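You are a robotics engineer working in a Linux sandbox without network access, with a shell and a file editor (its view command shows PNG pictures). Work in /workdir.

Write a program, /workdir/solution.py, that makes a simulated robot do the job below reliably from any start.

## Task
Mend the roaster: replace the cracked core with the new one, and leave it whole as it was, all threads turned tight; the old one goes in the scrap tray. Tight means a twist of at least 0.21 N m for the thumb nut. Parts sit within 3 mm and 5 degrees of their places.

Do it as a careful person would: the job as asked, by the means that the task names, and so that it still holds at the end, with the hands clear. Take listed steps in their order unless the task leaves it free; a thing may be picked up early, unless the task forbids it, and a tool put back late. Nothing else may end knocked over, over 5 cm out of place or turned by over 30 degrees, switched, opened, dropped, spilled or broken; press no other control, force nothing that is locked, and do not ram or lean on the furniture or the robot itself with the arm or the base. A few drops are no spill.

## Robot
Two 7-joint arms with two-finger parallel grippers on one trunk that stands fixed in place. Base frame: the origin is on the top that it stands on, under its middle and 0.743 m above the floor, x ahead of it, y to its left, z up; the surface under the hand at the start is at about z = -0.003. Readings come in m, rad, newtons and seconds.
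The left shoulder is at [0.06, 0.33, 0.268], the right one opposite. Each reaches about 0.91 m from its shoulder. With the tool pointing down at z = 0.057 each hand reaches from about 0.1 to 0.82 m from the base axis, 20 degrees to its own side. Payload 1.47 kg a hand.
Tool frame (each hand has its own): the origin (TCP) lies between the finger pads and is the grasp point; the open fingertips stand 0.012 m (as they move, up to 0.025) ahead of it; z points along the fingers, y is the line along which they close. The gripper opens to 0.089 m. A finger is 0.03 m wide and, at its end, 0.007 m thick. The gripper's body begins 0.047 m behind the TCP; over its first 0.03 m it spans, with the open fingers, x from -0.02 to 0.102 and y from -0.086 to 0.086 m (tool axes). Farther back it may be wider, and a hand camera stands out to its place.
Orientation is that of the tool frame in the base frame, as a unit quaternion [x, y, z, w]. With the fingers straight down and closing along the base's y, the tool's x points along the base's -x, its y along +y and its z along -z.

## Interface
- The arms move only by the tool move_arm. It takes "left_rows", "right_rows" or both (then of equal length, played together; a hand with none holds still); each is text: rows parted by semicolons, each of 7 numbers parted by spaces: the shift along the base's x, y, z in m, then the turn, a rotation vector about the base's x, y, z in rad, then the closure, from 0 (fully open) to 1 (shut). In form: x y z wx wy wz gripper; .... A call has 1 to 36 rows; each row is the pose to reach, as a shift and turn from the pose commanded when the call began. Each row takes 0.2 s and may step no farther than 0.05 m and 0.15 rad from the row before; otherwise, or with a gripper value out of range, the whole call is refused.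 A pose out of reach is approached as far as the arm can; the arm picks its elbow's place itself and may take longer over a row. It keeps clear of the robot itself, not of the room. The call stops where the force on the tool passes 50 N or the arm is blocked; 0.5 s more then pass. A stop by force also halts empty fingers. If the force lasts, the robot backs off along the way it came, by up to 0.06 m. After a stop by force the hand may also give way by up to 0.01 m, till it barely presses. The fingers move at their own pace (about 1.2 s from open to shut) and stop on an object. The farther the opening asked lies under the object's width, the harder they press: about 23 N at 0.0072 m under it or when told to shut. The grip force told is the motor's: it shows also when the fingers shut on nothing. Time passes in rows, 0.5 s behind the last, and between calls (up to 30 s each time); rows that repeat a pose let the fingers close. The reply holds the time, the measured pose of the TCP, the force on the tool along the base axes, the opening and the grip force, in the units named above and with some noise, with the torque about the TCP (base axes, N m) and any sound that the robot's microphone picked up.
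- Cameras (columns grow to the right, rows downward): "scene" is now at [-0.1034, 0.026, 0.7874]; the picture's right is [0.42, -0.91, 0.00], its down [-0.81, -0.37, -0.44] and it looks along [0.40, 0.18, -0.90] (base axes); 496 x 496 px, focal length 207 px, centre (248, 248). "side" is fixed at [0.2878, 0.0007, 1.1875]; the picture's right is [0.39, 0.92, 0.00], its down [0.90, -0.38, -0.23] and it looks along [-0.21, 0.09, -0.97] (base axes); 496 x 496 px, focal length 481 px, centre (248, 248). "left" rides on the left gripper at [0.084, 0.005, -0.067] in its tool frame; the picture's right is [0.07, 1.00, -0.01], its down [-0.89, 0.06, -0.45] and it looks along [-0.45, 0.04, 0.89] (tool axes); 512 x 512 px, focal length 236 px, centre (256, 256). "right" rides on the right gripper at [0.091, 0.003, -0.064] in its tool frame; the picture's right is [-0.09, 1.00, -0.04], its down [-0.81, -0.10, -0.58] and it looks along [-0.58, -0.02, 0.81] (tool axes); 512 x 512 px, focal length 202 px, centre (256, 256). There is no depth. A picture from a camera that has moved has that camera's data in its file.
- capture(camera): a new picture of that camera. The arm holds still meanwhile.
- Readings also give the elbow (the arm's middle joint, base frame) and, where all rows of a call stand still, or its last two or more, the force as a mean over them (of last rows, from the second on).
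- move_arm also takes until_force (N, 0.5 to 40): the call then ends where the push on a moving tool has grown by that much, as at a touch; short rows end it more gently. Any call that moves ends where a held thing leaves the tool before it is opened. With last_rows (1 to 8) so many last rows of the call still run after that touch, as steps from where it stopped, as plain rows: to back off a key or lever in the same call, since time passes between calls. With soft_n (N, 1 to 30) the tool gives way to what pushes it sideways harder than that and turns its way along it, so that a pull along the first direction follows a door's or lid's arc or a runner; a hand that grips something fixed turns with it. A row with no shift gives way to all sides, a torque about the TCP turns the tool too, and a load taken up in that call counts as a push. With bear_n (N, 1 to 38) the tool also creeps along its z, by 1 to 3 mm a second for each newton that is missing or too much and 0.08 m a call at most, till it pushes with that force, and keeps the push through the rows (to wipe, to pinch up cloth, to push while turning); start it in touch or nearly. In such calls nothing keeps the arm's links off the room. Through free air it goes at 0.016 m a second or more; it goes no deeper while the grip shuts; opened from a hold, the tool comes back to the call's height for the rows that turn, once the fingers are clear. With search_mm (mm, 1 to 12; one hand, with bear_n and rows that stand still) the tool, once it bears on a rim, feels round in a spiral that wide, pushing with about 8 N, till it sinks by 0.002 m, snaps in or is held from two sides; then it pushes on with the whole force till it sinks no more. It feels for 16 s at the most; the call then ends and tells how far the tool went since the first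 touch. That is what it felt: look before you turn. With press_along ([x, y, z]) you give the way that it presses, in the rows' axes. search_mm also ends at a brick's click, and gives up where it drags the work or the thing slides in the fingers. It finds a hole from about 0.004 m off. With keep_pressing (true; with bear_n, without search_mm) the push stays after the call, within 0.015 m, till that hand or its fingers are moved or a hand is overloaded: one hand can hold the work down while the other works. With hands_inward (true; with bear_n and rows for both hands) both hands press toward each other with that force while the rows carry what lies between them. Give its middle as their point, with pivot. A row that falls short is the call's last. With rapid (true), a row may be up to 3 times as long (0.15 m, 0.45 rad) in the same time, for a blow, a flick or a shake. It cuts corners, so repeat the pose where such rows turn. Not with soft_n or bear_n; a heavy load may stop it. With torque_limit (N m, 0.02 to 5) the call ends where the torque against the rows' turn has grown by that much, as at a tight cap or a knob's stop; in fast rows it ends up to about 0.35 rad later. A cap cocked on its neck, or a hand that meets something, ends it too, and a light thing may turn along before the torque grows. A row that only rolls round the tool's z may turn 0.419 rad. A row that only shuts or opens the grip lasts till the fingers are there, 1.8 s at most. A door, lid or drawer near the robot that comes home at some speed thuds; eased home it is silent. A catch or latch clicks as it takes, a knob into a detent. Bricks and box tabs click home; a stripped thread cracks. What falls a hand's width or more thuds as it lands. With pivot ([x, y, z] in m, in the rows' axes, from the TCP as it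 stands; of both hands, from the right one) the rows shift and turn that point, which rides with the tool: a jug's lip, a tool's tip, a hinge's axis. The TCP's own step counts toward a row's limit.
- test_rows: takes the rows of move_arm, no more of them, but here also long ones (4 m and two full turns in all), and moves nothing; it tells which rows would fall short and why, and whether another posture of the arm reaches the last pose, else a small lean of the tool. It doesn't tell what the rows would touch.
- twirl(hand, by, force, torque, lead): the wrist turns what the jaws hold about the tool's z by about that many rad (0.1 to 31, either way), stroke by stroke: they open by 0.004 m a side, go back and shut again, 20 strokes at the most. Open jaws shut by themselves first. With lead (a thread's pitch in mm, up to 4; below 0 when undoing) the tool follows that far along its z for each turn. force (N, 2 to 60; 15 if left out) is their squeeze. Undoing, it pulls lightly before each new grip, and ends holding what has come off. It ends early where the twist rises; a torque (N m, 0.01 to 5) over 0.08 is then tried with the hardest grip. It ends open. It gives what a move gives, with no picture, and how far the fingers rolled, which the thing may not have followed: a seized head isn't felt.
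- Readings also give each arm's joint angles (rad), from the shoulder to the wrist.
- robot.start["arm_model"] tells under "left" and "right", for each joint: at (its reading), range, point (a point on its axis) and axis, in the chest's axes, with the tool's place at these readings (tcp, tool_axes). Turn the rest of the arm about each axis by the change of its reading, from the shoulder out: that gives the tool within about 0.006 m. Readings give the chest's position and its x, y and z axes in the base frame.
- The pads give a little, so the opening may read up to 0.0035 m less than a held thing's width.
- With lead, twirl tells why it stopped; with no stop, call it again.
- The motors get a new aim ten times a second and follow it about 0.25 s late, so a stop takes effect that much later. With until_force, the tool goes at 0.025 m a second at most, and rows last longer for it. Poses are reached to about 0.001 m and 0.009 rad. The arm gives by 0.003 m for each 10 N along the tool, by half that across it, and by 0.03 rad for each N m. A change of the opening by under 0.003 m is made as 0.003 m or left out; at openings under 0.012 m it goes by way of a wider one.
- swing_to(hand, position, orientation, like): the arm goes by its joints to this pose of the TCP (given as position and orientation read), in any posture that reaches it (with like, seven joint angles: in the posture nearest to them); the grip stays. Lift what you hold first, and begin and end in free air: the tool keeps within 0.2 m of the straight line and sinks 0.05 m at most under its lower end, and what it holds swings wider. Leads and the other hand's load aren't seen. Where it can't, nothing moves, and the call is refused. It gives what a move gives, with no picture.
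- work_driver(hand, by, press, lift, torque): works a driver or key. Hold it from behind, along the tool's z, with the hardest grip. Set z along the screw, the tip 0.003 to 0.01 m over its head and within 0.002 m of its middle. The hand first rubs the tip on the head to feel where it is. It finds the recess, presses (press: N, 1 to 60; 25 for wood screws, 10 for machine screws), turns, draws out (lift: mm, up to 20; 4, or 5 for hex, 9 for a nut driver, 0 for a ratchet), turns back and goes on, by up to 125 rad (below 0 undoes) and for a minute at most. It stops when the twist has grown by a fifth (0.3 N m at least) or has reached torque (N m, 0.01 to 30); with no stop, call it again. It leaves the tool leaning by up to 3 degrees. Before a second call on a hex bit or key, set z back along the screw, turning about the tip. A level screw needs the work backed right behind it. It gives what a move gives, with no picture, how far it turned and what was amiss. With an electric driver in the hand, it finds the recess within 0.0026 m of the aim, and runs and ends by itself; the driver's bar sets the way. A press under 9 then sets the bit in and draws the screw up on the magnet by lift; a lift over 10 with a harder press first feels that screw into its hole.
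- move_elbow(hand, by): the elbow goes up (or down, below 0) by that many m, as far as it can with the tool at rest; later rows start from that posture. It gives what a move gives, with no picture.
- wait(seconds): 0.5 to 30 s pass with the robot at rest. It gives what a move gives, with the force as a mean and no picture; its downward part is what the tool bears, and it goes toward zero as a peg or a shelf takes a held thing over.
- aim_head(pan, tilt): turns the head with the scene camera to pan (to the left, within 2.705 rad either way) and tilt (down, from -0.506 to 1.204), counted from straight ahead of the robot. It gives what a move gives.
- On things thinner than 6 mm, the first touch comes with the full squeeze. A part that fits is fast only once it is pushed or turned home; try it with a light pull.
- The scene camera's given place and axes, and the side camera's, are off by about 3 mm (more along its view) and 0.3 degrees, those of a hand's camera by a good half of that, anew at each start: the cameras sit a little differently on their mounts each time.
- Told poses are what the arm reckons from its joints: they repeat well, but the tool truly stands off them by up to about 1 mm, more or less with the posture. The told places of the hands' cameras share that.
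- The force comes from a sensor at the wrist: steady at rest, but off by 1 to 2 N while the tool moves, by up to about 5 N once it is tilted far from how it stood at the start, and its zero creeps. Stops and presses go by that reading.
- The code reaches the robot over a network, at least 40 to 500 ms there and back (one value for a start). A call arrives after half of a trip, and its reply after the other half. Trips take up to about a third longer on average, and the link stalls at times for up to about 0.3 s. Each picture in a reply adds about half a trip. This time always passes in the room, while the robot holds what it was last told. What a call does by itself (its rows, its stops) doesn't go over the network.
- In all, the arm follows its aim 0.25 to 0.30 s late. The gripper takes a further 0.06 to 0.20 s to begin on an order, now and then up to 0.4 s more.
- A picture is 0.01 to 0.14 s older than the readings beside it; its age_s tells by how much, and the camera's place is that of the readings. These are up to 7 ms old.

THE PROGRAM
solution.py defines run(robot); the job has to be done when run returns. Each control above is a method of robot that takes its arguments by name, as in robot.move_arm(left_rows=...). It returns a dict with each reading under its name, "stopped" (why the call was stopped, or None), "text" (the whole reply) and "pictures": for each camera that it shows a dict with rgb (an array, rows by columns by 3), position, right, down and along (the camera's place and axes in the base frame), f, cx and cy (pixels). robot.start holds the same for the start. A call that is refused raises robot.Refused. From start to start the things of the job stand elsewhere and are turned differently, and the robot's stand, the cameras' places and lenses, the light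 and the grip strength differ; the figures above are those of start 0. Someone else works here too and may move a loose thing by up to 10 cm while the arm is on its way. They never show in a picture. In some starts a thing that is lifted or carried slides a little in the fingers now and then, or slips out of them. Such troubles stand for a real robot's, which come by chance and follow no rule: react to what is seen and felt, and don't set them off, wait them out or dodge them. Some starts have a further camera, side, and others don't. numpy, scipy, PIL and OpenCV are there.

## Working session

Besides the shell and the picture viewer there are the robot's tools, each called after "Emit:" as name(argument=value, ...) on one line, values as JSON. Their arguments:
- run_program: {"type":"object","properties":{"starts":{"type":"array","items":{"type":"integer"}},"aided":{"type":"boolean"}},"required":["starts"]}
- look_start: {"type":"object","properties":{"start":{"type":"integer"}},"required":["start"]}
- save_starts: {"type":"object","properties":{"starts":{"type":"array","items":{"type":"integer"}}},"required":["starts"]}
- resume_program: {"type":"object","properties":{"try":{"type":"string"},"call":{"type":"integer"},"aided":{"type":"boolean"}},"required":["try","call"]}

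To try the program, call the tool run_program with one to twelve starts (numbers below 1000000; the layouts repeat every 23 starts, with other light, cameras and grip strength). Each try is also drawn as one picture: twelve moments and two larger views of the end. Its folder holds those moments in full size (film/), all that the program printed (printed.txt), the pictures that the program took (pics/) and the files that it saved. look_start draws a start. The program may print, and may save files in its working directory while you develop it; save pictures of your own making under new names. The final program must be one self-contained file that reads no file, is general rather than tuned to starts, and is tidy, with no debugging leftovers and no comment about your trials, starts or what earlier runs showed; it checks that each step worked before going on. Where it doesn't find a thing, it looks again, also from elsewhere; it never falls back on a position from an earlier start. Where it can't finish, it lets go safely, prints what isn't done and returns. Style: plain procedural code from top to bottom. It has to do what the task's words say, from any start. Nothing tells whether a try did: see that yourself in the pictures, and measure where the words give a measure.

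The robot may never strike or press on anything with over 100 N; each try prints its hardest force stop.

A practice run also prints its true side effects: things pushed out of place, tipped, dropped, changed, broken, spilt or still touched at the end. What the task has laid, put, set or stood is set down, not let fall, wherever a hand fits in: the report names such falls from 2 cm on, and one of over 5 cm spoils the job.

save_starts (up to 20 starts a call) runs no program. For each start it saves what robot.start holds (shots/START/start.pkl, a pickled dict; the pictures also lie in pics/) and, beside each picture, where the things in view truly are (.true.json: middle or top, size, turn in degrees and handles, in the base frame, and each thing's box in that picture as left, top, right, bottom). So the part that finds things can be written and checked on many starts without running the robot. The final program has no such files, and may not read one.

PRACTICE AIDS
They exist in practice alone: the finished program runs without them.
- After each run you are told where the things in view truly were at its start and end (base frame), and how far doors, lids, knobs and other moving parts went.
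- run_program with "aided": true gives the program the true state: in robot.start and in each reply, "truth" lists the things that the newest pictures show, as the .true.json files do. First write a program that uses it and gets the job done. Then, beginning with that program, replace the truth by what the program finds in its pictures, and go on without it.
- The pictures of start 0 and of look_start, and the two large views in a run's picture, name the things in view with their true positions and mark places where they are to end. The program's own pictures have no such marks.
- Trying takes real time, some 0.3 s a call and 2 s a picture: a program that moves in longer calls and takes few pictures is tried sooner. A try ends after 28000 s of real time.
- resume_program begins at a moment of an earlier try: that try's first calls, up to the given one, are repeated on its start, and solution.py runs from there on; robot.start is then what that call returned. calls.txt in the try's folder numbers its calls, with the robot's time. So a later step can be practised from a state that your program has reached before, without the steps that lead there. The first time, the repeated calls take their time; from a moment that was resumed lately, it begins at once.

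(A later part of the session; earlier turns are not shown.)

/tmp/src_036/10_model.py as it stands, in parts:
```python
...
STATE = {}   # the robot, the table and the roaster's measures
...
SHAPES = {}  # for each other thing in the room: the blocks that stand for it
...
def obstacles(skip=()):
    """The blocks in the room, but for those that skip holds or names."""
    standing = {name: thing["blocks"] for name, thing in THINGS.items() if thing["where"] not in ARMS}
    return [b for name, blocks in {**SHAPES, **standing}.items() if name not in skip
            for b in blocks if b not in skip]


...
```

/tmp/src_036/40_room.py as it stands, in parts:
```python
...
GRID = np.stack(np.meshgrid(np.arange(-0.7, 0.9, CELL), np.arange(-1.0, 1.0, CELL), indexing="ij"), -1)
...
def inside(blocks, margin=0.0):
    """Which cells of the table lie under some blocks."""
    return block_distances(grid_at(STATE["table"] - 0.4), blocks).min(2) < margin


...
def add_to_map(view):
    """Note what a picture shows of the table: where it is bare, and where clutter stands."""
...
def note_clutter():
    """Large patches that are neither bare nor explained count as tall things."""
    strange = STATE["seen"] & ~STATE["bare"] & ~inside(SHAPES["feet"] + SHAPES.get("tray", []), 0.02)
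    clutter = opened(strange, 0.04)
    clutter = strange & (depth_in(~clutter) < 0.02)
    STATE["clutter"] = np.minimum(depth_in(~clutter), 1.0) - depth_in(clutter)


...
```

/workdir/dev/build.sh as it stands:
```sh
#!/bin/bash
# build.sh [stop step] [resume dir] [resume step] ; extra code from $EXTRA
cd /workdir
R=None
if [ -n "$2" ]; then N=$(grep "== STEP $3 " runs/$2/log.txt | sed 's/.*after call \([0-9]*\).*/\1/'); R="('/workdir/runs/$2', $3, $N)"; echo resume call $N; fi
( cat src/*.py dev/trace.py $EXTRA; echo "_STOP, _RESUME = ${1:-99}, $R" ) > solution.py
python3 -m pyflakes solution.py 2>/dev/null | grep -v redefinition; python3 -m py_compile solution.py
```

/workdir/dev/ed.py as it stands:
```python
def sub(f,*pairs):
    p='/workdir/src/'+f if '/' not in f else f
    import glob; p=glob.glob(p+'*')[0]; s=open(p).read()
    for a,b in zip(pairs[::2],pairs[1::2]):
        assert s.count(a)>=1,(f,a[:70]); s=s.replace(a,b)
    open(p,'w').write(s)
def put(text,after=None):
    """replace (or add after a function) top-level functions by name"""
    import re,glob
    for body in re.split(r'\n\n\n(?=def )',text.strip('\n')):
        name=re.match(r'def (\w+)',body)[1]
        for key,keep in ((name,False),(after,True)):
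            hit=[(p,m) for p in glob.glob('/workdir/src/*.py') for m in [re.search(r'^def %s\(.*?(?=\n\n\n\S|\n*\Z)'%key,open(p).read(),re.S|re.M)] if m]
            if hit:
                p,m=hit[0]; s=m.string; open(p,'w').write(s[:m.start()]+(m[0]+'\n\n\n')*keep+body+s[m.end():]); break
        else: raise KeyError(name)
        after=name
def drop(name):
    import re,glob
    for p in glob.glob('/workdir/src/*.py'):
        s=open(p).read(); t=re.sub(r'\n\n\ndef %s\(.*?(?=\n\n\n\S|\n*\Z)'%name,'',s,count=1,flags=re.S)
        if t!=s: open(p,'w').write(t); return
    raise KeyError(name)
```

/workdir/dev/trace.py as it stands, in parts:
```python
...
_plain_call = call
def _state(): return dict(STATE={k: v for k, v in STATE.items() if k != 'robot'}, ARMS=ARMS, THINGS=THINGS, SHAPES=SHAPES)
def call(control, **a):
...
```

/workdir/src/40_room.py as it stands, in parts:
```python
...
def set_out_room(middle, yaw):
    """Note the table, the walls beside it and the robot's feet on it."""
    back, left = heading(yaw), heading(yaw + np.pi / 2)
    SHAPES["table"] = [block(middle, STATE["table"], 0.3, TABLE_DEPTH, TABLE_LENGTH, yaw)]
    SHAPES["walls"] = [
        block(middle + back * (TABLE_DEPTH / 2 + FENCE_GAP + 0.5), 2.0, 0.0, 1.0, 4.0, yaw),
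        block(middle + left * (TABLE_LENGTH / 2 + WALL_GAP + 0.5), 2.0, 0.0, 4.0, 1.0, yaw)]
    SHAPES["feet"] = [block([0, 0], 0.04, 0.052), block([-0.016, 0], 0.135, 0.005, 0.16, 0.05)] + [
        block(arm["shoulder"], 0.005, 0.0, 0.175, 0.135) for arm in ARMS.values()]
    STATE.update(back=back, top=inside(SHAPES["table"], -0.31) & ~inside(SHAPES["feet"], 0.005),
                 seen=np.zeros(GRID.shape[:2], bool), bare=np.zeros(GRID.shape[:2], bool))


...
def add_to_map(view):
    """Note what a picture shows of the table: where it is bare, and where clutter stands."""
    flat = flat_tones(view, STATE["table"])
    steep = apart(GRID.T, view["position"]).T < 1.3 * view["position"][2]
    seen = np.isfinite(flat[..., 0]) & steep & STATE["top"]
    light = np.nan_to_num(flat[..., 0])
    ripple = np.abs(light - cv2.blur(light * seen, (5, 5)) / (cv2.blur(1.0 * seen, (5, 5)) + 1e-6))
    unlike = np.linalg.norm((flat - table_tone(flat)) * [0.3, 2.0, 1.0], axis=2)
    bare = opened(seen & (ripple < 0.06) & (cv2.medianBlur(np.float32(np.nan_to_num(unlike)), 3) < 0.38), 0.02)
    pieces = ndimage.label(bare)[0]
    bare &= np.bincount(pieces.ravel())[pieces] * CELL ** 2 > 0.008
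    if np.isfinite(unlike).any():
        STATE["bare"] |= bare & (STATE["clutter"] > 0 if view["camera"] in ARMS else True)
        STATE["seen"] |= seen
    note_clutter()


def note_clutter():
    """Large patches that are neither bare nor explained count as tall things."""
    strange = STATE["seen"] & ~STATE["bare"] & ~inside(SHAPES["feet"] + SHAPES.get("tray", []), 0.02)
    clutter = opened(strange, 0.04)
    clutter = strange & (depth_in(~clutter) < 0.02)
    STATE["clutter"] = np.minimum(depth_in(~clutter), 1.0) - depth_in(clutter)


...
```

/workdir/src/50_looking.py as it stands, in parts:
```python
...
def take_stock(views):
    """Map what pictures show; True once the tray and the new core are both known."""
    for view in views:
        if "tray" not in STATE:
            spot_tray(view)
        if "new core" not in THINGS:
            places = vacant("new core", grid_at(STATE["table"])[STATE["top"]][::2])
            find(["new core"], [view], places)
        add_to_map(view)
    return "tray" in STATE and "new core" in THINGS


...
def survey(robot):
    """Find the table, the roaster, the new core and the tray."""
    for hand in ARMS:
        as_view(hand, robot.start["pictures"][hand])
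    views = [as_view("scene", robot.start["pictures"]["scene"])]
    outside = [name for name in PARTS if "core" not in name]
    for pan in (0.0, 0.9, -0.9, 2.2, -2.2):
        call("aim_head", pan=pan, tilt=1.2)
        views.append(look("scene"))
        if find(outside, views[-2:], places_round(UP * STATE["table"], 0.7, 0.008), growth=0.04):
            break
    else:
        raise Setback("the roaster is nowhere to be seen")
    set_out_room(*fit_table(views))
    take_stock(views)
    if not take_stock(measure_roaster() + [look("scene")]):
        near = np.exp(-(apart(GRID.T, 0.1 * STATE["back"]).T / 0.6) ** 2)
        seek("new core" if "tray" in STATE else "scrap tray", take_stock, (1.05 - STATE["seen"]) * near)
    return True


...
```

```bash
cd /workdir && cat > /tmp/e.py <<'EOF'
exec(open('/workdir/dev/ed.py').read())
sub('40','''    STATE.update(back=back, top=inside(SHAPES["table"], -0.31) & ~inside(SHAPES["feet"], 0.005),
                 seen=np.zeros(GRID.shape[:2], bool), bare=np.zeros(GRID.shape[:2], bool))
''','''    STATE.update(back=back, top=inside(SHAPES["table"], -0.31) & ~inside(SHAPES["feet"], 0.005))
    draw_map([])
''','''    strange = STATE["seen"] & ~STATE["bare"] & ~inside(SHAPES["feet"] + SHAPES.get("tray", []), 0.02)
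''','''    strange = STATE["seen"] & ~STATE["bare"] & ~inside(obstacles(("table", "walls")), 0.02)
''','''        STATE["seen"] |= seen
    note_clutter()
''','''        STATE["seen"] |= seen
    STATE["mapped"].append(view)
    note_clutter()
''')
put('''def draw_map(views):
    """Map the table afresh from some pictures."""
    nothing = np.zeros(GRID.shape[:2], bool)
    STATE.update(seen=nothing.copy(), bare=nothing.copy(), clutter=np.float32(~nothing), mapped=[])
    for view in views:
        add_to_map(view)''','add_to_map')
sub('50','''take_stock, (1.05 - STATE["seen"]) * near)
    return True''','''take_stock, (1.05 - STATE["seen"]) * near)
    draw_map(STATE["mapped"])
    return True''')
sub('/workdir/dev/trace.py',"if k != 'robot'}","if k not in ('robot', 'mapped')}")
EOF
python3 /tmp/e.py; grep -n "add_to_map\|\"clutter\"" src/*.py | cut -c1-140; dev/build.sh 0
```

```text
src/40_room.py:98:def add_to_map(view):
src/40_room.py:110:        STATE["bare"] |= bare & (STATE["clutter"] > 0 if view["camera"] in ARMS else True)
src/40_room.py:121:        add_to_map(view)
src/40_room.py:129:    STATE["clutter"] = np.minimum(depth_in(~clutter), 1.0) - depth_in(clutter)
src/40_room.py:136:    return corner_distance(sample(STATE["clutter"], cells, 1.0), points[..., 2] - CLUTTER_HEIGHT)
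src/50_looking.py:39:    wanted = np.float32(wanted * STATE["top"] * np.where(STATE["clutter"] > 0, 1.0, 0.03))
src/50_looking.py:73:        add_to_map(view)
src/50_looking.py:182:    places = places[on_map(~plain & (STATE["clutter"] > -0.02) & inside(SHAPES["table"], -0.3), places) > 0]
src/50_looking.py:239:    overlap = 0.7 * kind_of(name)["width"] - on_map(STATE["clutter"], place[None])[0]
src/50_looking.py:240:    STATE["clutter"] += max(overlap, 0.0) * np.exp(-(apart(GRID.T, place).T / 0.1) ** 2)
src/60_handling.py:85:    room = np.minimum(depth_in(STATE["bare"]) + 0.015, STATE["clutter"])
src/80_job.py:19:                  "clutter": np.ones(GRID.shape[:2], np.float32), "last seen": {}, "threads": {},
```

Emit:
run_program(starts=[25,26,28,30,33,34,35,36,37,38,39,40], aided=true)

```text
start 25: the program ran to its end; ended at 11 s after 8 calls; force stops 0; side effects: none; picture: runs/037_start25/film.png
truly, at the start (base frame, m): roaster base middle [0.173, -0.145, 0.084], turned -78.0 degrees; new core middle [-0.012, 0.139, 0.056], turned -69.0 degrees; roaster jacket middle [0.179, -0.144, 0.103], turned -78.0 degrees; clamp yoke middle [0.179, -0.144, 0.155], turned -78.0 degrees; roaster lid middle [0.179, -0.144, 0.19], turned -78.0 degrees; thumb nut middle [0.164, -0.075, 0.168], turned -78.0 degrees; thumb nut middle [0.194, -0.212, 0.168], turned -78.0 degrees; scrap tray top [0.215, -0.467, 0.001], turned -89.0 degrees; leaflet middle [0.413, -0.057, 0.119], turned -71.0 degrees
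truly, at the end (base frame, m): roaster base middle [0.173, -0.145, 0.084], turned -78.0 degrees; new core middle [-0.012, 0.139, 0.056], turned -69.0 degrees; roaster jacket middle [0.179, -0.144, 0.103], turned -78.0 degrees; clamp yoke middle [0.179, -0.144, 0.155], turned -78.0 degrees; roaster lid middle [0.179, -0.144, 0.19], turned -78.0 degrees; thumb nut middle [0.164, -0.075, 0.168], turned -78.0 degrees; thumb nut middle [0.194, -0.212, 0.168], turned -78.0 degrees; scrap tray top [0.215, -0.467, 0.001], turned -89.0 degrees; leaflet middle [0.413, -0.057, 0.119], turned -71.0 degrees; scrap tray middle [0.215, -0.467, 0.013], turned -89.0 degrees

start 26: the program ran to its end; ended at 27 s after 17 calls; force stops 0; side effects: none; picture: runs/037_start26/film.png
truly, at the start (base frame, m): roaster base middle [0.187, -0.129, 0.091], turned -65.0 degrees; new core middle [0.052, 0.123, 0.061], turned -75.0 degrees; roaster jacket middle [0.193, -0.127, 0.111], turned -65.0 degrees; clamp yoke middle [0.193, -0.127, 0.167], turned -65.0 degrees; roaster lid middle [0.193, -0.127, 0.205], turned -65.0 degrees; thumb nut middle [0.16, -0.059, 0.181], turned -65.0 degrees; thumb nut middle [0.225, -0.194, 0.181], turned -65.0 degrees; scrap tray top [0.157, -0.508, 0.001], turned -80.0 degrees; leaflet middle [0.451, -0.252, 0.122], turned -97.0 degrees; wire basket middle [0.492, 0.238, 0.061], turned -105.0 degrees
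truly, at the end (base frame, m): roaster base middle [0.187, -0.129, 0.091], turned -65.0 degrees; new core middle [0.052, 0.123, 0.061], turned -75.0 degrees; roaster jacket middle [0.193, -0.127, 0.111], turned -65.0 degrees; clamp yoke middle [0.193, -0.127, 0.167], turned -65.0 degrees; roaster lid middle [0.193, -0.127, 0.205], turned -65.0 degrees; thumb nut middle [0.16, -0.059, 0.181], turned -65.0 degrees; thumb nut middle [0.225, -0.194, 0.181], turned -65.0 degrees; scrap tray top [0.157, -0.508, 0.001], turned -80.0 degrees; scrap tray middle [0.157, -0.508, 0.011], turned -80.0 degrees; wire basket middle [0.492, 0.238, 0.061], turned -105.0 degrees; leaflet middle [0.451, -0.252, 0.122], turned -97.0 degrees

start 28: the program ran to its end; ended at 33 s after 21 calls; force stops 0; side effects: none; picture: runs/037_start28/film.png
truly, at the start (base frame, m): roaster base middle [0.113, -0.139, 0.081], turned -86.0 degrees; new core middle [0.167, 0.149, 0.054], turned -41.0 degrees; roaster jacket middle [0.118, -0.139, 0.1], turned -86.0 degrees; clamp yoke middle [0.118, -0.139, 0.153], turned -86.0 degrees; roaster lid middle [0.118, -0.139, 0.187], turned -86.0 degrees; thumb nut middle [0.113, -0.069, 0.165], turned -86.0 degrees; thumb nut middle [0.123, -0.208, 0.165], turned -86.0 degrees; scrap tray top [0.252, -0.493, -0.001], turned -80.0 degrees; leaflet middle [0.515, -0.052, 0.129], turned -79.0 degrees; scrap tray middle [0.252, -0.493, 0.01], turned -80.0 degrees
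truly, at the end (base frame, m): roaster base middle [0.113, -0.139, 0.081], turned -86.0 degrees; new core middle [0.167, 0.149, 0.054], turned -41.0 degrees; roaster jacket middle [0.118, -0.139, 0.1], turned -86.0 degrees; clamp yoke middle [0.118, -0.139, 0.153], turned -86.0 degrees; roaster lid middle [0.118, -0.139, 0.187], turned -86.0 degrees; thumb nut middle [0.113, -0.069, 0.165], turned -86.0 degrees; thumb nut middle [0.123, -0.208, 0.165], turned -86.0 degrees; scrap tray top [0.252, -0.493, -0.001], turned -80.0 degrees; scrap tray middle [0.252, -0.493, 0.01], turned -80.0 degrees; leaflet middle [0.515, -0.052, 0.129], turned -79.0 degrees; wire basket middle [0.425, 0.365, 0.058], turned -78.0 degrees

start 30: the program ran to its end; ended at 15 s after 8 calls; force stops 0; side effects: none; picture: runs/037_start30/film.png
truly, at the start (base frame, m): roaster base middle [0.19, -0.113, 0.092], turned -72.0 degrees; new core middle [0.054, 0.166, 0.06], turned -109.0 degrees; roaster jacket middle [0.196, -0.111, 0.114], turned -72.0 degrees; clamp yoke middle [0.196, -0.111, 0.173], turned -72.0 degrees; roaster lid middle [0.196, -0.111, 0.213], turned -72.0 degrees; thumb nut middle [0.172, -0.035, 0.188], turned -72.0 degrees; thumb nut middle [0.22, -0.187, 0.188], turned -72.0 degrees; scrap tray top [0.184, -0.518, -0.003], turned -71.0 degrees; leaflet middle [0.482, -0.132, 0.125], turned -91.0 degrees
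truly, at the end (base frame, m): roaster base middle [0.19, -0.113, 0.092], turned -72.0 degrees; new core middle [0.054, 0.166, 0.06], turned -109.0 degrees; roaster jacket middle [0.196, -0.111, 0.114], turned -72.0 degrees; clamp yoke middle [0.196, -0.111, 0.173], turned -72.0 degrees; roaster lid middle [0.196, -0.111, 0.213], turned -72.0 degrees; thumb nut middle [0.172, -0.035, 0.188], turned -72.0 degrees; thumb nut middle [0.22, -0.187, 0.188], turned -72.0 degrees; scrap tray top [0.184, -0.518, -0.003], turned -71.0 degrees; leaflet middle [0.482, -0.132, 0.125], turned -91.0 degrees; scrap tray middle [0.184, -0.518, 0.009], turned -71.0 degrees

start 33: the program ran to its end; ended at 24 s after 15 calls; force stops 0; side effects: none; picture: runs/037_start33/film.png
truly, at the start (base frame, m): roaster base middle [0.224, 0.136, 0.093], turned -75.0 degrees; new core middle [0.177, 0.573, 0.063], turned -95.0 degrees; roaster jacket middle [0.23, 0.138, 0.113], turned -75.0 degrees; clamp yoke middle [0.23, 0.138, 0.169], turned -75.0 degrees; roaster lid middle [0.23, 0.138, 0.207], turned -75.0 degrees; thumb nut middle [0.211, 0.211, 0.183], turned -75.0 degrees; thumb nut middle [0.249, 0.065, 0.183], turned -75.0 degrees; scrap tray top [0.174, -0.168, 0.003], turned -109.0 degrees; leaflet middle [0.502, 0.209, 0.122], turned -104.0 degrees
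truly, at the end (base frame, m): roaster base middle [0.224, 0.136, 0.093], turned -75.0 degrees; new core middle [0.177, 0.573, 0.063], turned -95.0 degrees; roaster jacket middle [0.23, 0.138, 0.113], turned -75.0 degrees; clamp yoke middle [0.23, 0.138, 0.169], turned -75.0 degrees; roaster lid middle [0.23, 0.138, 0.207], turned -75.0 degrees; thumb nut middle [0.211, 0.211, 0.183], turned -75.0 degrees; thumb nut middle [0.249, 0.065, 0.183], turned -75.0 degrees; scrap tray top [0.174, -0.168, 0.003], turned -109.0 degrees; leaflet middle [0.502, 0.209, 0.122], turned -104.0 degrees

start 34: the program ran to its end; ended at 93 s after 35 calls; force stops 0; side effects: none; picture: runs/037_start34/film.png
truly, at the start (base frame, m): roaster base middle [0.168, -0.117, 0.087], turned -81.0 degrees; new core middle [0.02, 0.17, 0.056], turned -105.0 degrees; roaster jacket middle [0.174, -0.116, 0.108], turned -81.0 degrees; clamp yoke middle [0.174, -0.116, 0.165], turned -81.0 degrees; roaster lid middle [0.174, -0.116, 0.203], turned -81.0 degrees; thumb nut middle [0.162, -0.04, 0.179], turned -81.0 degrees; thumb nut middle [0.186, -0.192, 0.179], turned -81.0 degrees; scrap tray top [0.083, -0.517, -0.005], turned -91.0 degrees; leaflet middle [0.451, -0.188, 0.131], turned -102.0 degrees
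truly, at the end (base frame, m): roaster base middle [0.168, -0.117, 0.087], turned -81.0 degrees; new core middle [0.02, 0.17, 0.056], turned -105.0 degrees; roaster jacket middle [0.174, -0.116, 0.108], turned -81.0 degrees; clamp yoke middle [0.174, -0.116, 0.165], turned -81.0 degrees; roaster lid middle [0.174, -0.116, 0.203], turned -81.0 degrees; thumb nut middle [0.162, -0.04, 0.179], turned -81.0 degrees; thumb nut middle [0.186, -0.192, 0.179], turned -81.0 degrees; scrap tray top [0.083, -0.517, -0.005], turned -91.0 degrees; scrap tray middle [0.083, -0.517, 0.006], turned -91.0 degrees; leaflet middle [0.451, -0.188, 0.131], turned -102.0 degrees

start 35: the program ran to its end; ended at 30 s after 21 calls; force stops 0; side effects: none; picture: runs/037_start35/film.png
truly, at the start (base frame, m): roaster base middle [0.201, -0.105, 0.093], turned -60.0 degrees; new core middle [0.092, 0.145, 0.061], turned -135.0 degrees; roaster jacket middle [0.206, -0.102, 0.114], turned -60.0 degrees; clamp yoke middle [0.206, -0.102, 0.174], turned -60.0 degrees; roaster lid middle [0.206, -0.102, 0.214], turned -60.0 degrees; thumb nut middle [0.167, -0.033, 0.188], turned -60.0 degrees; thumb nut middle [0.246, -0.171, 0.188], turned -60.0 degrees; leaflet middle [0.484, -0.097, 0.131], turned -85.0 degrees
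truly, at the end (base frame, m): roaster base middle [0.201, -0.105, 0.093], turned -60.0 degrees; new core middle [0.092, 0.145, 0.061], turned -135.0 degrees; roaster jacket middle [0.206, -0.102, 0.114], turned -60.0 degrees; clamp yoke middle [0.206, -0.102, 0.174], turned -60.0 degrees; roaster lid middle [0.206, -0.102, 0.214], turned -60.0 degrees; thumb nut middle [0.167, -0.033, 0.188], turned -60.0 degrees; thumb nut middle [0.246, -0.171, 0.188], turned -60.0 degrees; scrap tray top [0.14, -0.494, -0.002], turned -91.0 degrees; scrap tray middle [0.14, -0.494, 0.009], turned -91.0 degrees; wire basket middle [0.513, 0.306, 0.056], turned -145.0 degrees

start 36: the program ran to its end; ended at 13 s after 8 calls; force stops 0; side effects: none; picture: runs/037_start36/film.png
truly, at the start (base frame, m): roaster base middle [0.172, -0.162, 0.091], turned -107.0 degrees; new core middle [0.004, 0.176, 0.06], turned -44.0 degrees; roaster jacket middle [0.178, -0.164, 0.112], turned -107.0 degrees; clamp yoke middle [0.178, -0.164, 0.17], turned -107.0 degrees; roaster lid middle [0.178, -0.164, 0.209], turned -107.0 degrees; thumb nut middle [0.2, -0.09, 0.184], turned -107.0 degrees; thumb nut middle [0.156, -0.238, 0.184], turned -107.0 degrees; scrap tray top [0.126, -0.533, -0.001], turned -89.0 degrees; leaflet middle [0.444, -0.108, 0.123], turned -101.0 degrees; wire basket middle [0.501, 0.251, 0.05], turned -106.0 degrees
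truly, at the end (base frame, m): roaster base middle [0.172, -0.162, 0.091], turned -107.0 degrees; new core middle [0.004, 0.176, 0.06], turned -44.0 degrees; roaster jacket middle [0.178, -0.164, 0.112], turned -107.0 degrees; clamp yoke middle [0.178, -0.164, 0.17], turned -107.0 degrees; roaster lid middle [0.178, -0.164, 0.209], turned -107.0 degrees; thumb nut middle [0.2, -0.09, 0.184], turned -107.0 degrees; thumb nut middle [0.156, -0.238, 0.184], turned -107.0 degrees; scrap tray top [0.126, -0.533, -0.001], turned -89.0 degrees; leaflet middle [0.444, -0.108, 0.123], turned -101.0 degrees; scrap tray middle [0.126, -0.533, 0.009], turned -89.0 degrees

start 37: the program ran to its end; ended at 30 s after 16 calls; force stops 0; side effects: none; picture: runs/037_start37/film.png
truly, at the start (base frame, m): roaster base middle [0.227, -0.127, 0.093], turned -65.0 degrees; new core middle [0.114, 0.192, 0.062], turned -125.0 degrees; roaster jacket middle [0.232, -0.125, 0.113], turned -65.0 degrees; clamp yoke middle [0.232, -0.125, 0.17], turned -65.0 degrees; roaster lid middle [0.232, -0.125, 0.208], turned -65.0 degrees; thumb nut middle [0.2, -0.056, 0.184], turned -65.0 degrees; thumb nut middle [0.265, -0.193, 0.184], turned -65.0 degrees; scrap tray top [0.18, -0.532, 0.002], turned -72.0 degrees; leaflet middle [0.483, -0.16, 0.13], turned -95.0 degrees
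truly, at the end (base frame, m): roaster base middle [0.227, -0.127, 0.093], turned -65.0 degrees; new core middle [0.114, 0.192, 0.062], turned -125.0 degrees; roaster jacket middle [0.232, -0.125, 0.113], turned -65.0 degrees; clamp yoke middle [0.232, -0.125, 0.17], turned -65.0 degrees; roaster lid middle [0.232, -0.125, 0.208], turned -65.0 degrees; thumb nut middle [0.2, -0.056, 0.184], turned -65.0 degrees; thumb nut middle [0.265, -0.193, 0.184], turned -65.0 degrees; scrap tray top [0.18, -0.532, 0.002], turned -72.0 degrees; scrap tray middle [0.18, -0.532, 0.012], turned -72.0 degrees; leaflet middle [0.483, -0.16, 0.13], turned -95.0 degrees

start 38: the program ran to its end; ended at 38 s after 19 calls; force stops 0; side effects: none; picture: runs/037_start38/film.png
truly, at the start (base frame, m): roaster base middle [0.147, -0.131, 0.081], turned -83.0 degrees; new core middle [0.142, 0.175, 0.053], turned -111.0 degrees; roaster jacket middle [0.153, -0.13, 0.1], turned -83.0 degrees; clamp yoke middle [0.153, -0.13, 0.153], turned -83.0 degrees; roaster lid middle [0.153, -0.13, 0.188], turned -83.0 degrees; thumb nut middle [0.145, -0.06, 0.166], turned -83.0 degrees; thumb nut middle [0.161, -0.2, 0.166], turned -83.0 degrees; scrap tray top [0.147, -0.546, -0.002], turned -76.0 degrees; leaflet middle [0.399, -0.298, 0.132], turned -88.0 degrees; wire basket middle [0.42, 0.232, 0.05], turned -117.0 degrees
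truly, at the end (base frame, m): roaster base middle [0.147, -0.131, 0.081], turned -83.0 degrees; new core middle [0.142, 0.175, 0.053], turned -111.0 degrees; roaster jacket middle [0.153, -0.13, 0.1], turned -83.0 degrees; clamp yoke middle [0.153, -0.13, 0.153], turned -83.0 degrees; roaster lid middle [0.153, -0.13, 0.188], turned -83.0 degrees; thumb nut middle [0.145, -0.06, 0.166], turned -83.0 degrees; thumb nut middle [0.161, -0.2, 0.166], turned -83.0 degrees; scrap tray top [0.147, -0.546, -0.002], turned -76.0 degrees; scrap tray middle [0.147, -0.546, 0.009], turned -76.0 degrees; leaflet middle [0.399, -0.298, 0.132], turned -88.0 degrees; wire basket middle [0.42, 0.232, 0.05], turned -117.0 degrees

start 39: the program ran to its end; ended at 11 s after 7 calls; force stops 0; side effects: none; picture: runs/037_start39/film.png
truly, at the start (base frame, m): roaster base middle [0.245, 0.204, 0.09], turned -135.0 degrees; new core middle [0.275, 0.465, 0.059], turned -72.0 degrees; roaster jacket middle [0.249, 0.2, 0.111], turned -135.0 degrees; clamp yoke middle [0.249, 0.2, 0.169], turned -135.0 degrees; roaster lid middle [0.249, 0.2, 0.207], turned -135.0 degrees; thumb nut middle [0.304, 0.255, 0.183], turned -135.0 degrees; thumb nut middle [0.195, 0.145, 0.183], turned -135.0 degrees; scrap tray top [0.173, -0.162, -0.002], turned -90.0 degrees; leaflet middle [0.485, 0.168, 0.117], turned -91.0 degrees
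truly, at the end (base frame, m): roaster base middle [0.245, 0.204, 0.09], turned -135.0 degrees; new core middle [0.275, 0.465, 0.059], turned -72.0 degrees; roaster jacket middle [0.249, 0.2, 0.111], turned -135.0 degrees; clamp yoke middle [0.249, 0.2, 0.169], turned -135.0 degrees; roaster lid middle [0.249, 0.2, 0.207], turned -135.0 degrees; thumb nut middle [0.304, 0.255, 0.183], turned -135.0 degrees; thumb nut middle [0.195, 0.145, 0.183], turned -135.0 degrees; scrap tray top [0.173, -0.162, -0.002], turned -90.0 degrees; leaflet middle [0.485, 0.168, 0.117], turned -91.0 degrees; scrap tray middle [0.173, -0.162, 0.01], turned -90.0 degrees

start 40: the program ran to its end; ended at 14 s after 8 calls; force stops 0; side effects: none; picture: runs/037_start40/film.png
truly, at the start (base frame, m): roaster base middle [0.108, -0.156, 0.079], turned -106.0 degrees; new core middle [0.152, 0.2, 0.051], turned -59.0 degrees; roaster jacket middle [0.114, -0.158, 0.098], turned -106.0 degrees; clamp yoke middle [0.114, -0.158, 0.151], turned -106.0 degrees; roaster lid middle [0.114, -0.158, 0.185], turned -106.0 degrees; thumb nut middle [0.133, -0.091, 0.163], turned -106.0 degrees; thumb nut middle [0.095, -0.225, 0.163], turned -106.0 degrees; scrap tray top [0.038, -0.561, -0.004], turned -85.0 degrees; leaflet middle [0.363, -0.212, 0.12], turned -107.0 degrees; wire basket middle [0.46, 0.145, 0.048], turned -83.0 degrees
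truly, at the end (base frame, m): roaster base middle [0.108, -0.156, 0.079], turned -106.0 degrees; new core middle [0.152, 0.2, 0.051], turned -59.0 degrees; roaster jacket middle [0.114, -0.158, 0.098], turned -106.0 degrees; clamp yoke middle [0.114, -0.158, 0.151], turned -106.0 degrees; roaster lid middle [0.114, -0.158, 0.185], turned -106.0 degrees; thumb nut middle [0.133, -0.091, 0.163], turned -106.0 degrees; thumb nut middle [0.095, -0.225, 0.163], turned -106.0 degrees; scrap tray top [0.038, -0.561, -0.004], turned -85.0 degrees; leaflet middle [0.363, -0.212, 0.12], turned -107.0 degrees
```

Emit:
run_program(starts=[41,42,43,44,45,29,24], aided=true)

```text
start 41: the program ran to its end; ended at 14 s after 8 calls; force stops 0; side effects: none; picture: runs/038_start41/film.png
truly, at the start (base frame, m): roaster base middle [0.161, -0.084, 0.079], turned -93.0 degrees; new core middle [0.003, 0.145, 0.051], turned -42.0 degrees; roaster jacket middle [0.167, -0.084, 0.098], turned -93.0 degrees; clamp yoke middle [0.167, -0.084, 0.152], turned -93.0 degrees; roaster lid middle [0.167, -0.084, 0.187], turned -93.0 degrees; thumb nut middle [0.171, -0.013, 0.164], turned -93.0 degrees; thumb nut middle [0.163, -0.155, 0.164], turned -93.0 degrees; scrap tray top [0.158, -0.485, -0.005], turned -89.0 degrees; leaflet middle [0.488, -0.264, 0.117], turned -98.0 degrees
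truly, at the end (base frame, m): roaster base middle [0.161, -0.084, 0.079], turned -93.0 degrees; new core middle [0.003, 0.145, 0.051], turned -42.0 degrees; roaster jacket middle [0.167, -0.084, 0.098], turned -93.0 degrees; clamp yoke middle [0.167, -0.084, 0.152], turned -93.0 degrees; roaster lid middle [0.167, -0.084, 0.187], turned -93.0 degrees; thumb nut middle [0.171, -0.013, 0.164], turned -93.0 degrees; thumb nut middle [0.163, -0.155, 0.164], turned -93.0 degrees; scrap tray top [0.158, -0.485, -0.005], turned -89.0 degrees; leaflet middle [0.488, -0.264, 0.117], turned -98.0 degrees; scrap tray middle [0.158, -0.485, 0.005], turned -89.0 degrees

start 42: the program ran to its end; ended at 24 s after 17 calls; force stops 0; side effects: none; picture: runs/038_start42/film.png
truly, at the start (base frame, m): roaster base middle [0.185, -0.119, 0.081], turned -107.0 degrees; new core middle [0.039, 0.171, 0.053], turned -131.0 degrees; roaster jacket middle [0.19, -0.121, 0.1], turned -107.0 degrees; clamp yoke middle [0.19, -0.121, 0.153], turned -107.0 degrees; roaster lid middle [0.19, -0.121, 0.188], turned -107.0 degrees; thumb nut middle [0.21, -0.053, 0.166], turned -107.0 degrees; thumb nut middle [0.17, -0.188, 0.166], turned -107.0 degrees; scrap tray top [0.156, -0.528, -0.002], turned -75.0 degrees; leaflet middle [0.467, -0.215, 0.129], turned -78.0 degrees
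truly, at the end (base frame, m): roaster base middle [0.185, -0.119, 0.081], turned -107.0 degrees; new core middle [0.039, 0.171, 0.053], turned -131.0 degrees; roaster jacket middle [0.19, -0.121, 0.1], turned -107.0 degrees; clamp yoke middle [0.19, -0.121, 0.153], turned -107.0 degrees; roaster lid middle [0.19, -0.121, 0.188], turned -107.0 degrees; thumb nut middle [0.21, -0.053, 0.166], turned -107.0 degrees; thumb nut middle [0.17, -0.188, 0.166], turned -107.0 degrees; scrap tray top [0.156, -0.528, -0.002], turned -75.0 degrees; leaflet middle [0.467, -0.215, 0.129], turned -78.0 degrees; scrap tray middle [0.156, -0.528, 0.008], turned -75.0 degrees

start 43: the program ran to its end; ended at 15 s after 8 calls; force stops 0; side effects: none; picture: runs/038_start43/film.png
truly, at the start (base frame, m): roaster base middle [0.18, 0.146, 0.085], turned -85.0 degrees; new core middle [0.137, 0.46, 0.058], turned -90.0 degrees; roaster jacket middle [0.185, 0.147, 0.104], turned -85.0 degrees; clamp yoke middle [0.185, 0.147, 0.156], turned -85.0 degrees; roaster lid middle [0.185, 0.147, 0.19], turned -85.0 degrees; thumb nut middle [0.179, 0.216, 0.168], turned -85.0 degrees; thumb nut middle [0.191, 0.078, 0.168], turned -85.0 degrees; scrap tray top [0.203, -0.19, 0.003], turned -101.0 degrees; leaflet middle [0.494, 0.109, 0.136], turned -105.0 degrees
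truly, at the end (base frame, m): roaster base middle [0.18, 0.146, 0.085], turned -85.0 degrees; new core middle [0.137, 0.46, 0.058], turned -90.0 degrees; roaster jacket middle [0.185, 0.147, 0.104], turned -85.0 degrees; clamp yoke middle [0.185, 0.147, 0.156], turned -85.0 degrees; roaster lid middle [0.185, 0.147, 0.19], turned -85.0 degrees; thumb nut middle [0.179, 0.216, 0.168], turned -85.0 degrees; thumb nut middle [0.191, 0.078, 0.168], turned -85.0 degrees; scrap tray top [0.203, -0.19, 0.003], turned -101.0 degrees; leaflet middle [0.494, 0.109, 0.136], turned -105.0 degrees; scrap tray middle [0.203, -0.19, 0.015], turned -101.0 degrees

start 44: the program ran to its end; ended at 37 s after 22 calls; force stops 0; side effects: none; picture: runs/038_start44/film.png
truly, at the start (base frame, m): roaster base middle [0.104, -0.157, 0.085], turned 84.0 degrees; new core middle [0.135, -0.451, 0.058], turned 118.0 degrees; roaster jacket middle [0.098, -0.156, 0.104], turned 84.0 degrees; clamp yoke middle [0.098, -0.156, 0.156], turned 84.0 degrees; roaster lid middle [0.098, -0.156, 0.191], turned 84.0 degrees; thumb nut middle [0.091, -0.226, 0.169], turned 84.0 degrees; thumb nut middle [0.105, -0.087, 0.169], turned 84.0 degrees; scrap tray top [0.058, 0.184, 0.003], turned 99.0 degrees
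truly, at the end (base frame, m): roaster base middle [0.104, -0.157, 0.085], turned 84.0 degrees; new core middle [0.135, -0.451, 0.058], turned 118.0 degrees; roaster jacket middle [0.098, -0.156, 0.104], turned 84.0 degrees; clamp yoke middle [0.098, -0.156, 0.156], turned 84.0 degrees; roaster lid middle [0.098, -0.156, 0.191], turned 84.0 degrees; thumb nut middle [0.091, -0.226, 0.169], turned 84.0 degrees; thumb nut middle [0.105, -0.087, 0.169], turned 84.0 degrees; scrap tray top [0.058, 0.184, 0.003], turned 99.0 degrees; leaflet middle [-0.251, -0.187, 0.138], turned 79.0 degrees; scrap tray middle [0.058, 0.184, 0.013], turned 99.0 degrees

start 45: the program ran to its end; ended at 33 s after 16 calls; force stops 0; side effects: none; picture: runs/038_start45/film.png
truly, at the start (base frame, m): roaster base middle [0.219, -0.112, 0.087], turned -46.0 degrees; new core middle [0.146, 0.097, 0.059], turned -77.0 degrees; roaster jacket middle [0.223, -0.108, 0.106], turned -46.0 degrees; clamp yoke middle [0.223, -0.108, 0.159], turned -46.0 degrees; roaster lid middle [0.223, -0.108, 0.195], turned -46.0 degrees; thumb nut middle [0.174, -0.057, 0.172], turned -46.0 degrees; thumb nut middle [0.272, -0.159, 0.172], turned -46.0 degrees; scrap tray top [0.266, -0.541, 0.003], turned -74.0 degrees; leaflet middle [0.512, -0.207, 0.124], turned -91.0 degrees; scrap tray middle [0.266, -0.541, 0.015], turned -74.0 degrees
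truly, at the end (base frame, m): roaster base middle [0.219, -0.112, 0.087], turned -46.0 degrees; new core middle [0.146, 0.097, 0.059], turned -77.0 degrees; roaster jacket middle [0.223, -0.108, 0.106], turned -46.0 degrees; clamp yoke middle [0.223, -0.108, 0.159], turned -46.0 degrees; roaster lid middle [0.223, -0.108, 0.195], turned -46.0 degrees; thumb nut middle [0.174, -0.057, 0.172], turned -46.0 degrees; thumb nut middle [0.272, -0.159, 0.172], turned -46.0 degrees; scrap tray top [0.266, -0.541, 0.003], turned -74.0 degrees; scrap tray middle [0.266, -0.541, 0.015], turned -74.0 degrees; leaflet middle [0.512, -0.207, 0.124], turned -91.0 degrees

start 29: the program ran to its end; ended at 36 s after 20 calls; force stops 0; side effects: none; picture: runs/038_start29/film.png
truly, at the start (base frame, m): roaster base middle [0.189, 0.13, 0.079], turned -83.0 degrees; new core middle [0.179, 0.522, 0.051], turned -91.0 degrees; roaster jacket middle [0.195, 0.131, 0.098], turned -83.0 degrees; clamp yoke middle [0.195, 0.131, 0.151], turned -83.0 degrees; roaster lid middle [0.195, 0.131, 0.186], turned -83.0 degrees; thumb nut middle [0.186, 0.201, 0.163], turned -83.0 degrees; thumb nut middle [0.204, 0.061, 0.163], turned -83.0 degrees; scrap tray top [0.178, -0.165, -0.005], turned -98.0 degrees; leaflet middle [0.51, 0.136, 0.125], turned -102.0 degrees
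truly, at the end (base frame, m): roaster base middle [0.189, 0.13, 0.079], turned -83.0 degrees; new core middle [0.179, 0.522, 0.051], turned -91.0 degrees; roaster jacket middle [0.195, 0.131, 0.098], turned -83.0 degrees; clamp yoke middle [0.195, 0.131, 0.151], turned -83.0 degrees; roaster lid middle [0.195, 0.131, 0.186], turned -83.0 degrees; thumb nut middle [0.186, 0.201, 0.163], turned -83.0 degrees; thumb nut middle [0.204, 0.061, 0.163], turned -83.0 degrees; scrap tray top [0.178, -0.165, -0.005], turned -98.0 degrees; leaflet middle [0.51, 0.136, 0.125], turned -102.0 degrees; wire basket middle [0.545, 0.638, 0.047], turned -89.0 degrees; scrap tray middle [0.178, -0.165, 0.006], turned -98.0 degrees

start 24: the program ran to its end; ended at 30 s after 14 calls; force stops 0; side effects: none; picture: runs/038_start24/film.png
truly, at the start (base frame, m): roaster base middle [0.039, 0.17, 0.079], turned 88.0 degrees; new core middle [0.091, -0.233, 0.051], turned 100.0 degrees; roaster jacket middle [0.034, 0.17, 0.097], turned 88.0 degrees; clamp yoke middle [0.034, 0.17, 0.149], turned 88.0 degrees; roaster lid middle [0.034, 0.17, 0.184], turned 88.0 degrees; thumb nut middle [0.032, 0.101, 0.162], turned 88.0 degrees; thumb nut middle [0.036, 0.239, 0.162], turned 88.0 degrees
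truly, at the end (base frame, m): roaster base middle [0.039, 0.17, 0.079], turned 88.0 degrees; new core middle [0.091, -0.233, 0.051], turned 100.0 degrees; roaster jacket middle [0.034, 0.17, 0.097], turned 88.0 degrees; clamp yoke middle [0.034, 0.17, 0.149], turned 88.0 degrees; roaster lid middle [0.034, 0.17, 0.184], turned 88.0 degrees; thumb nut middle [0.032, 0.101, 0.162], turned 88.0 degrees; thumb nut middle [0.036, 0.239, 0.162], turned 88.0 degrees; scrap tray top [0.032, 0.492, -0.003], turned 96.0 degrees; leaflet middle [-0.229, 0.099, 0.129], turned 100.0 degrees; wire basket middle [-0.321, -0.332, 0.055], turned 74.0 degrees
```

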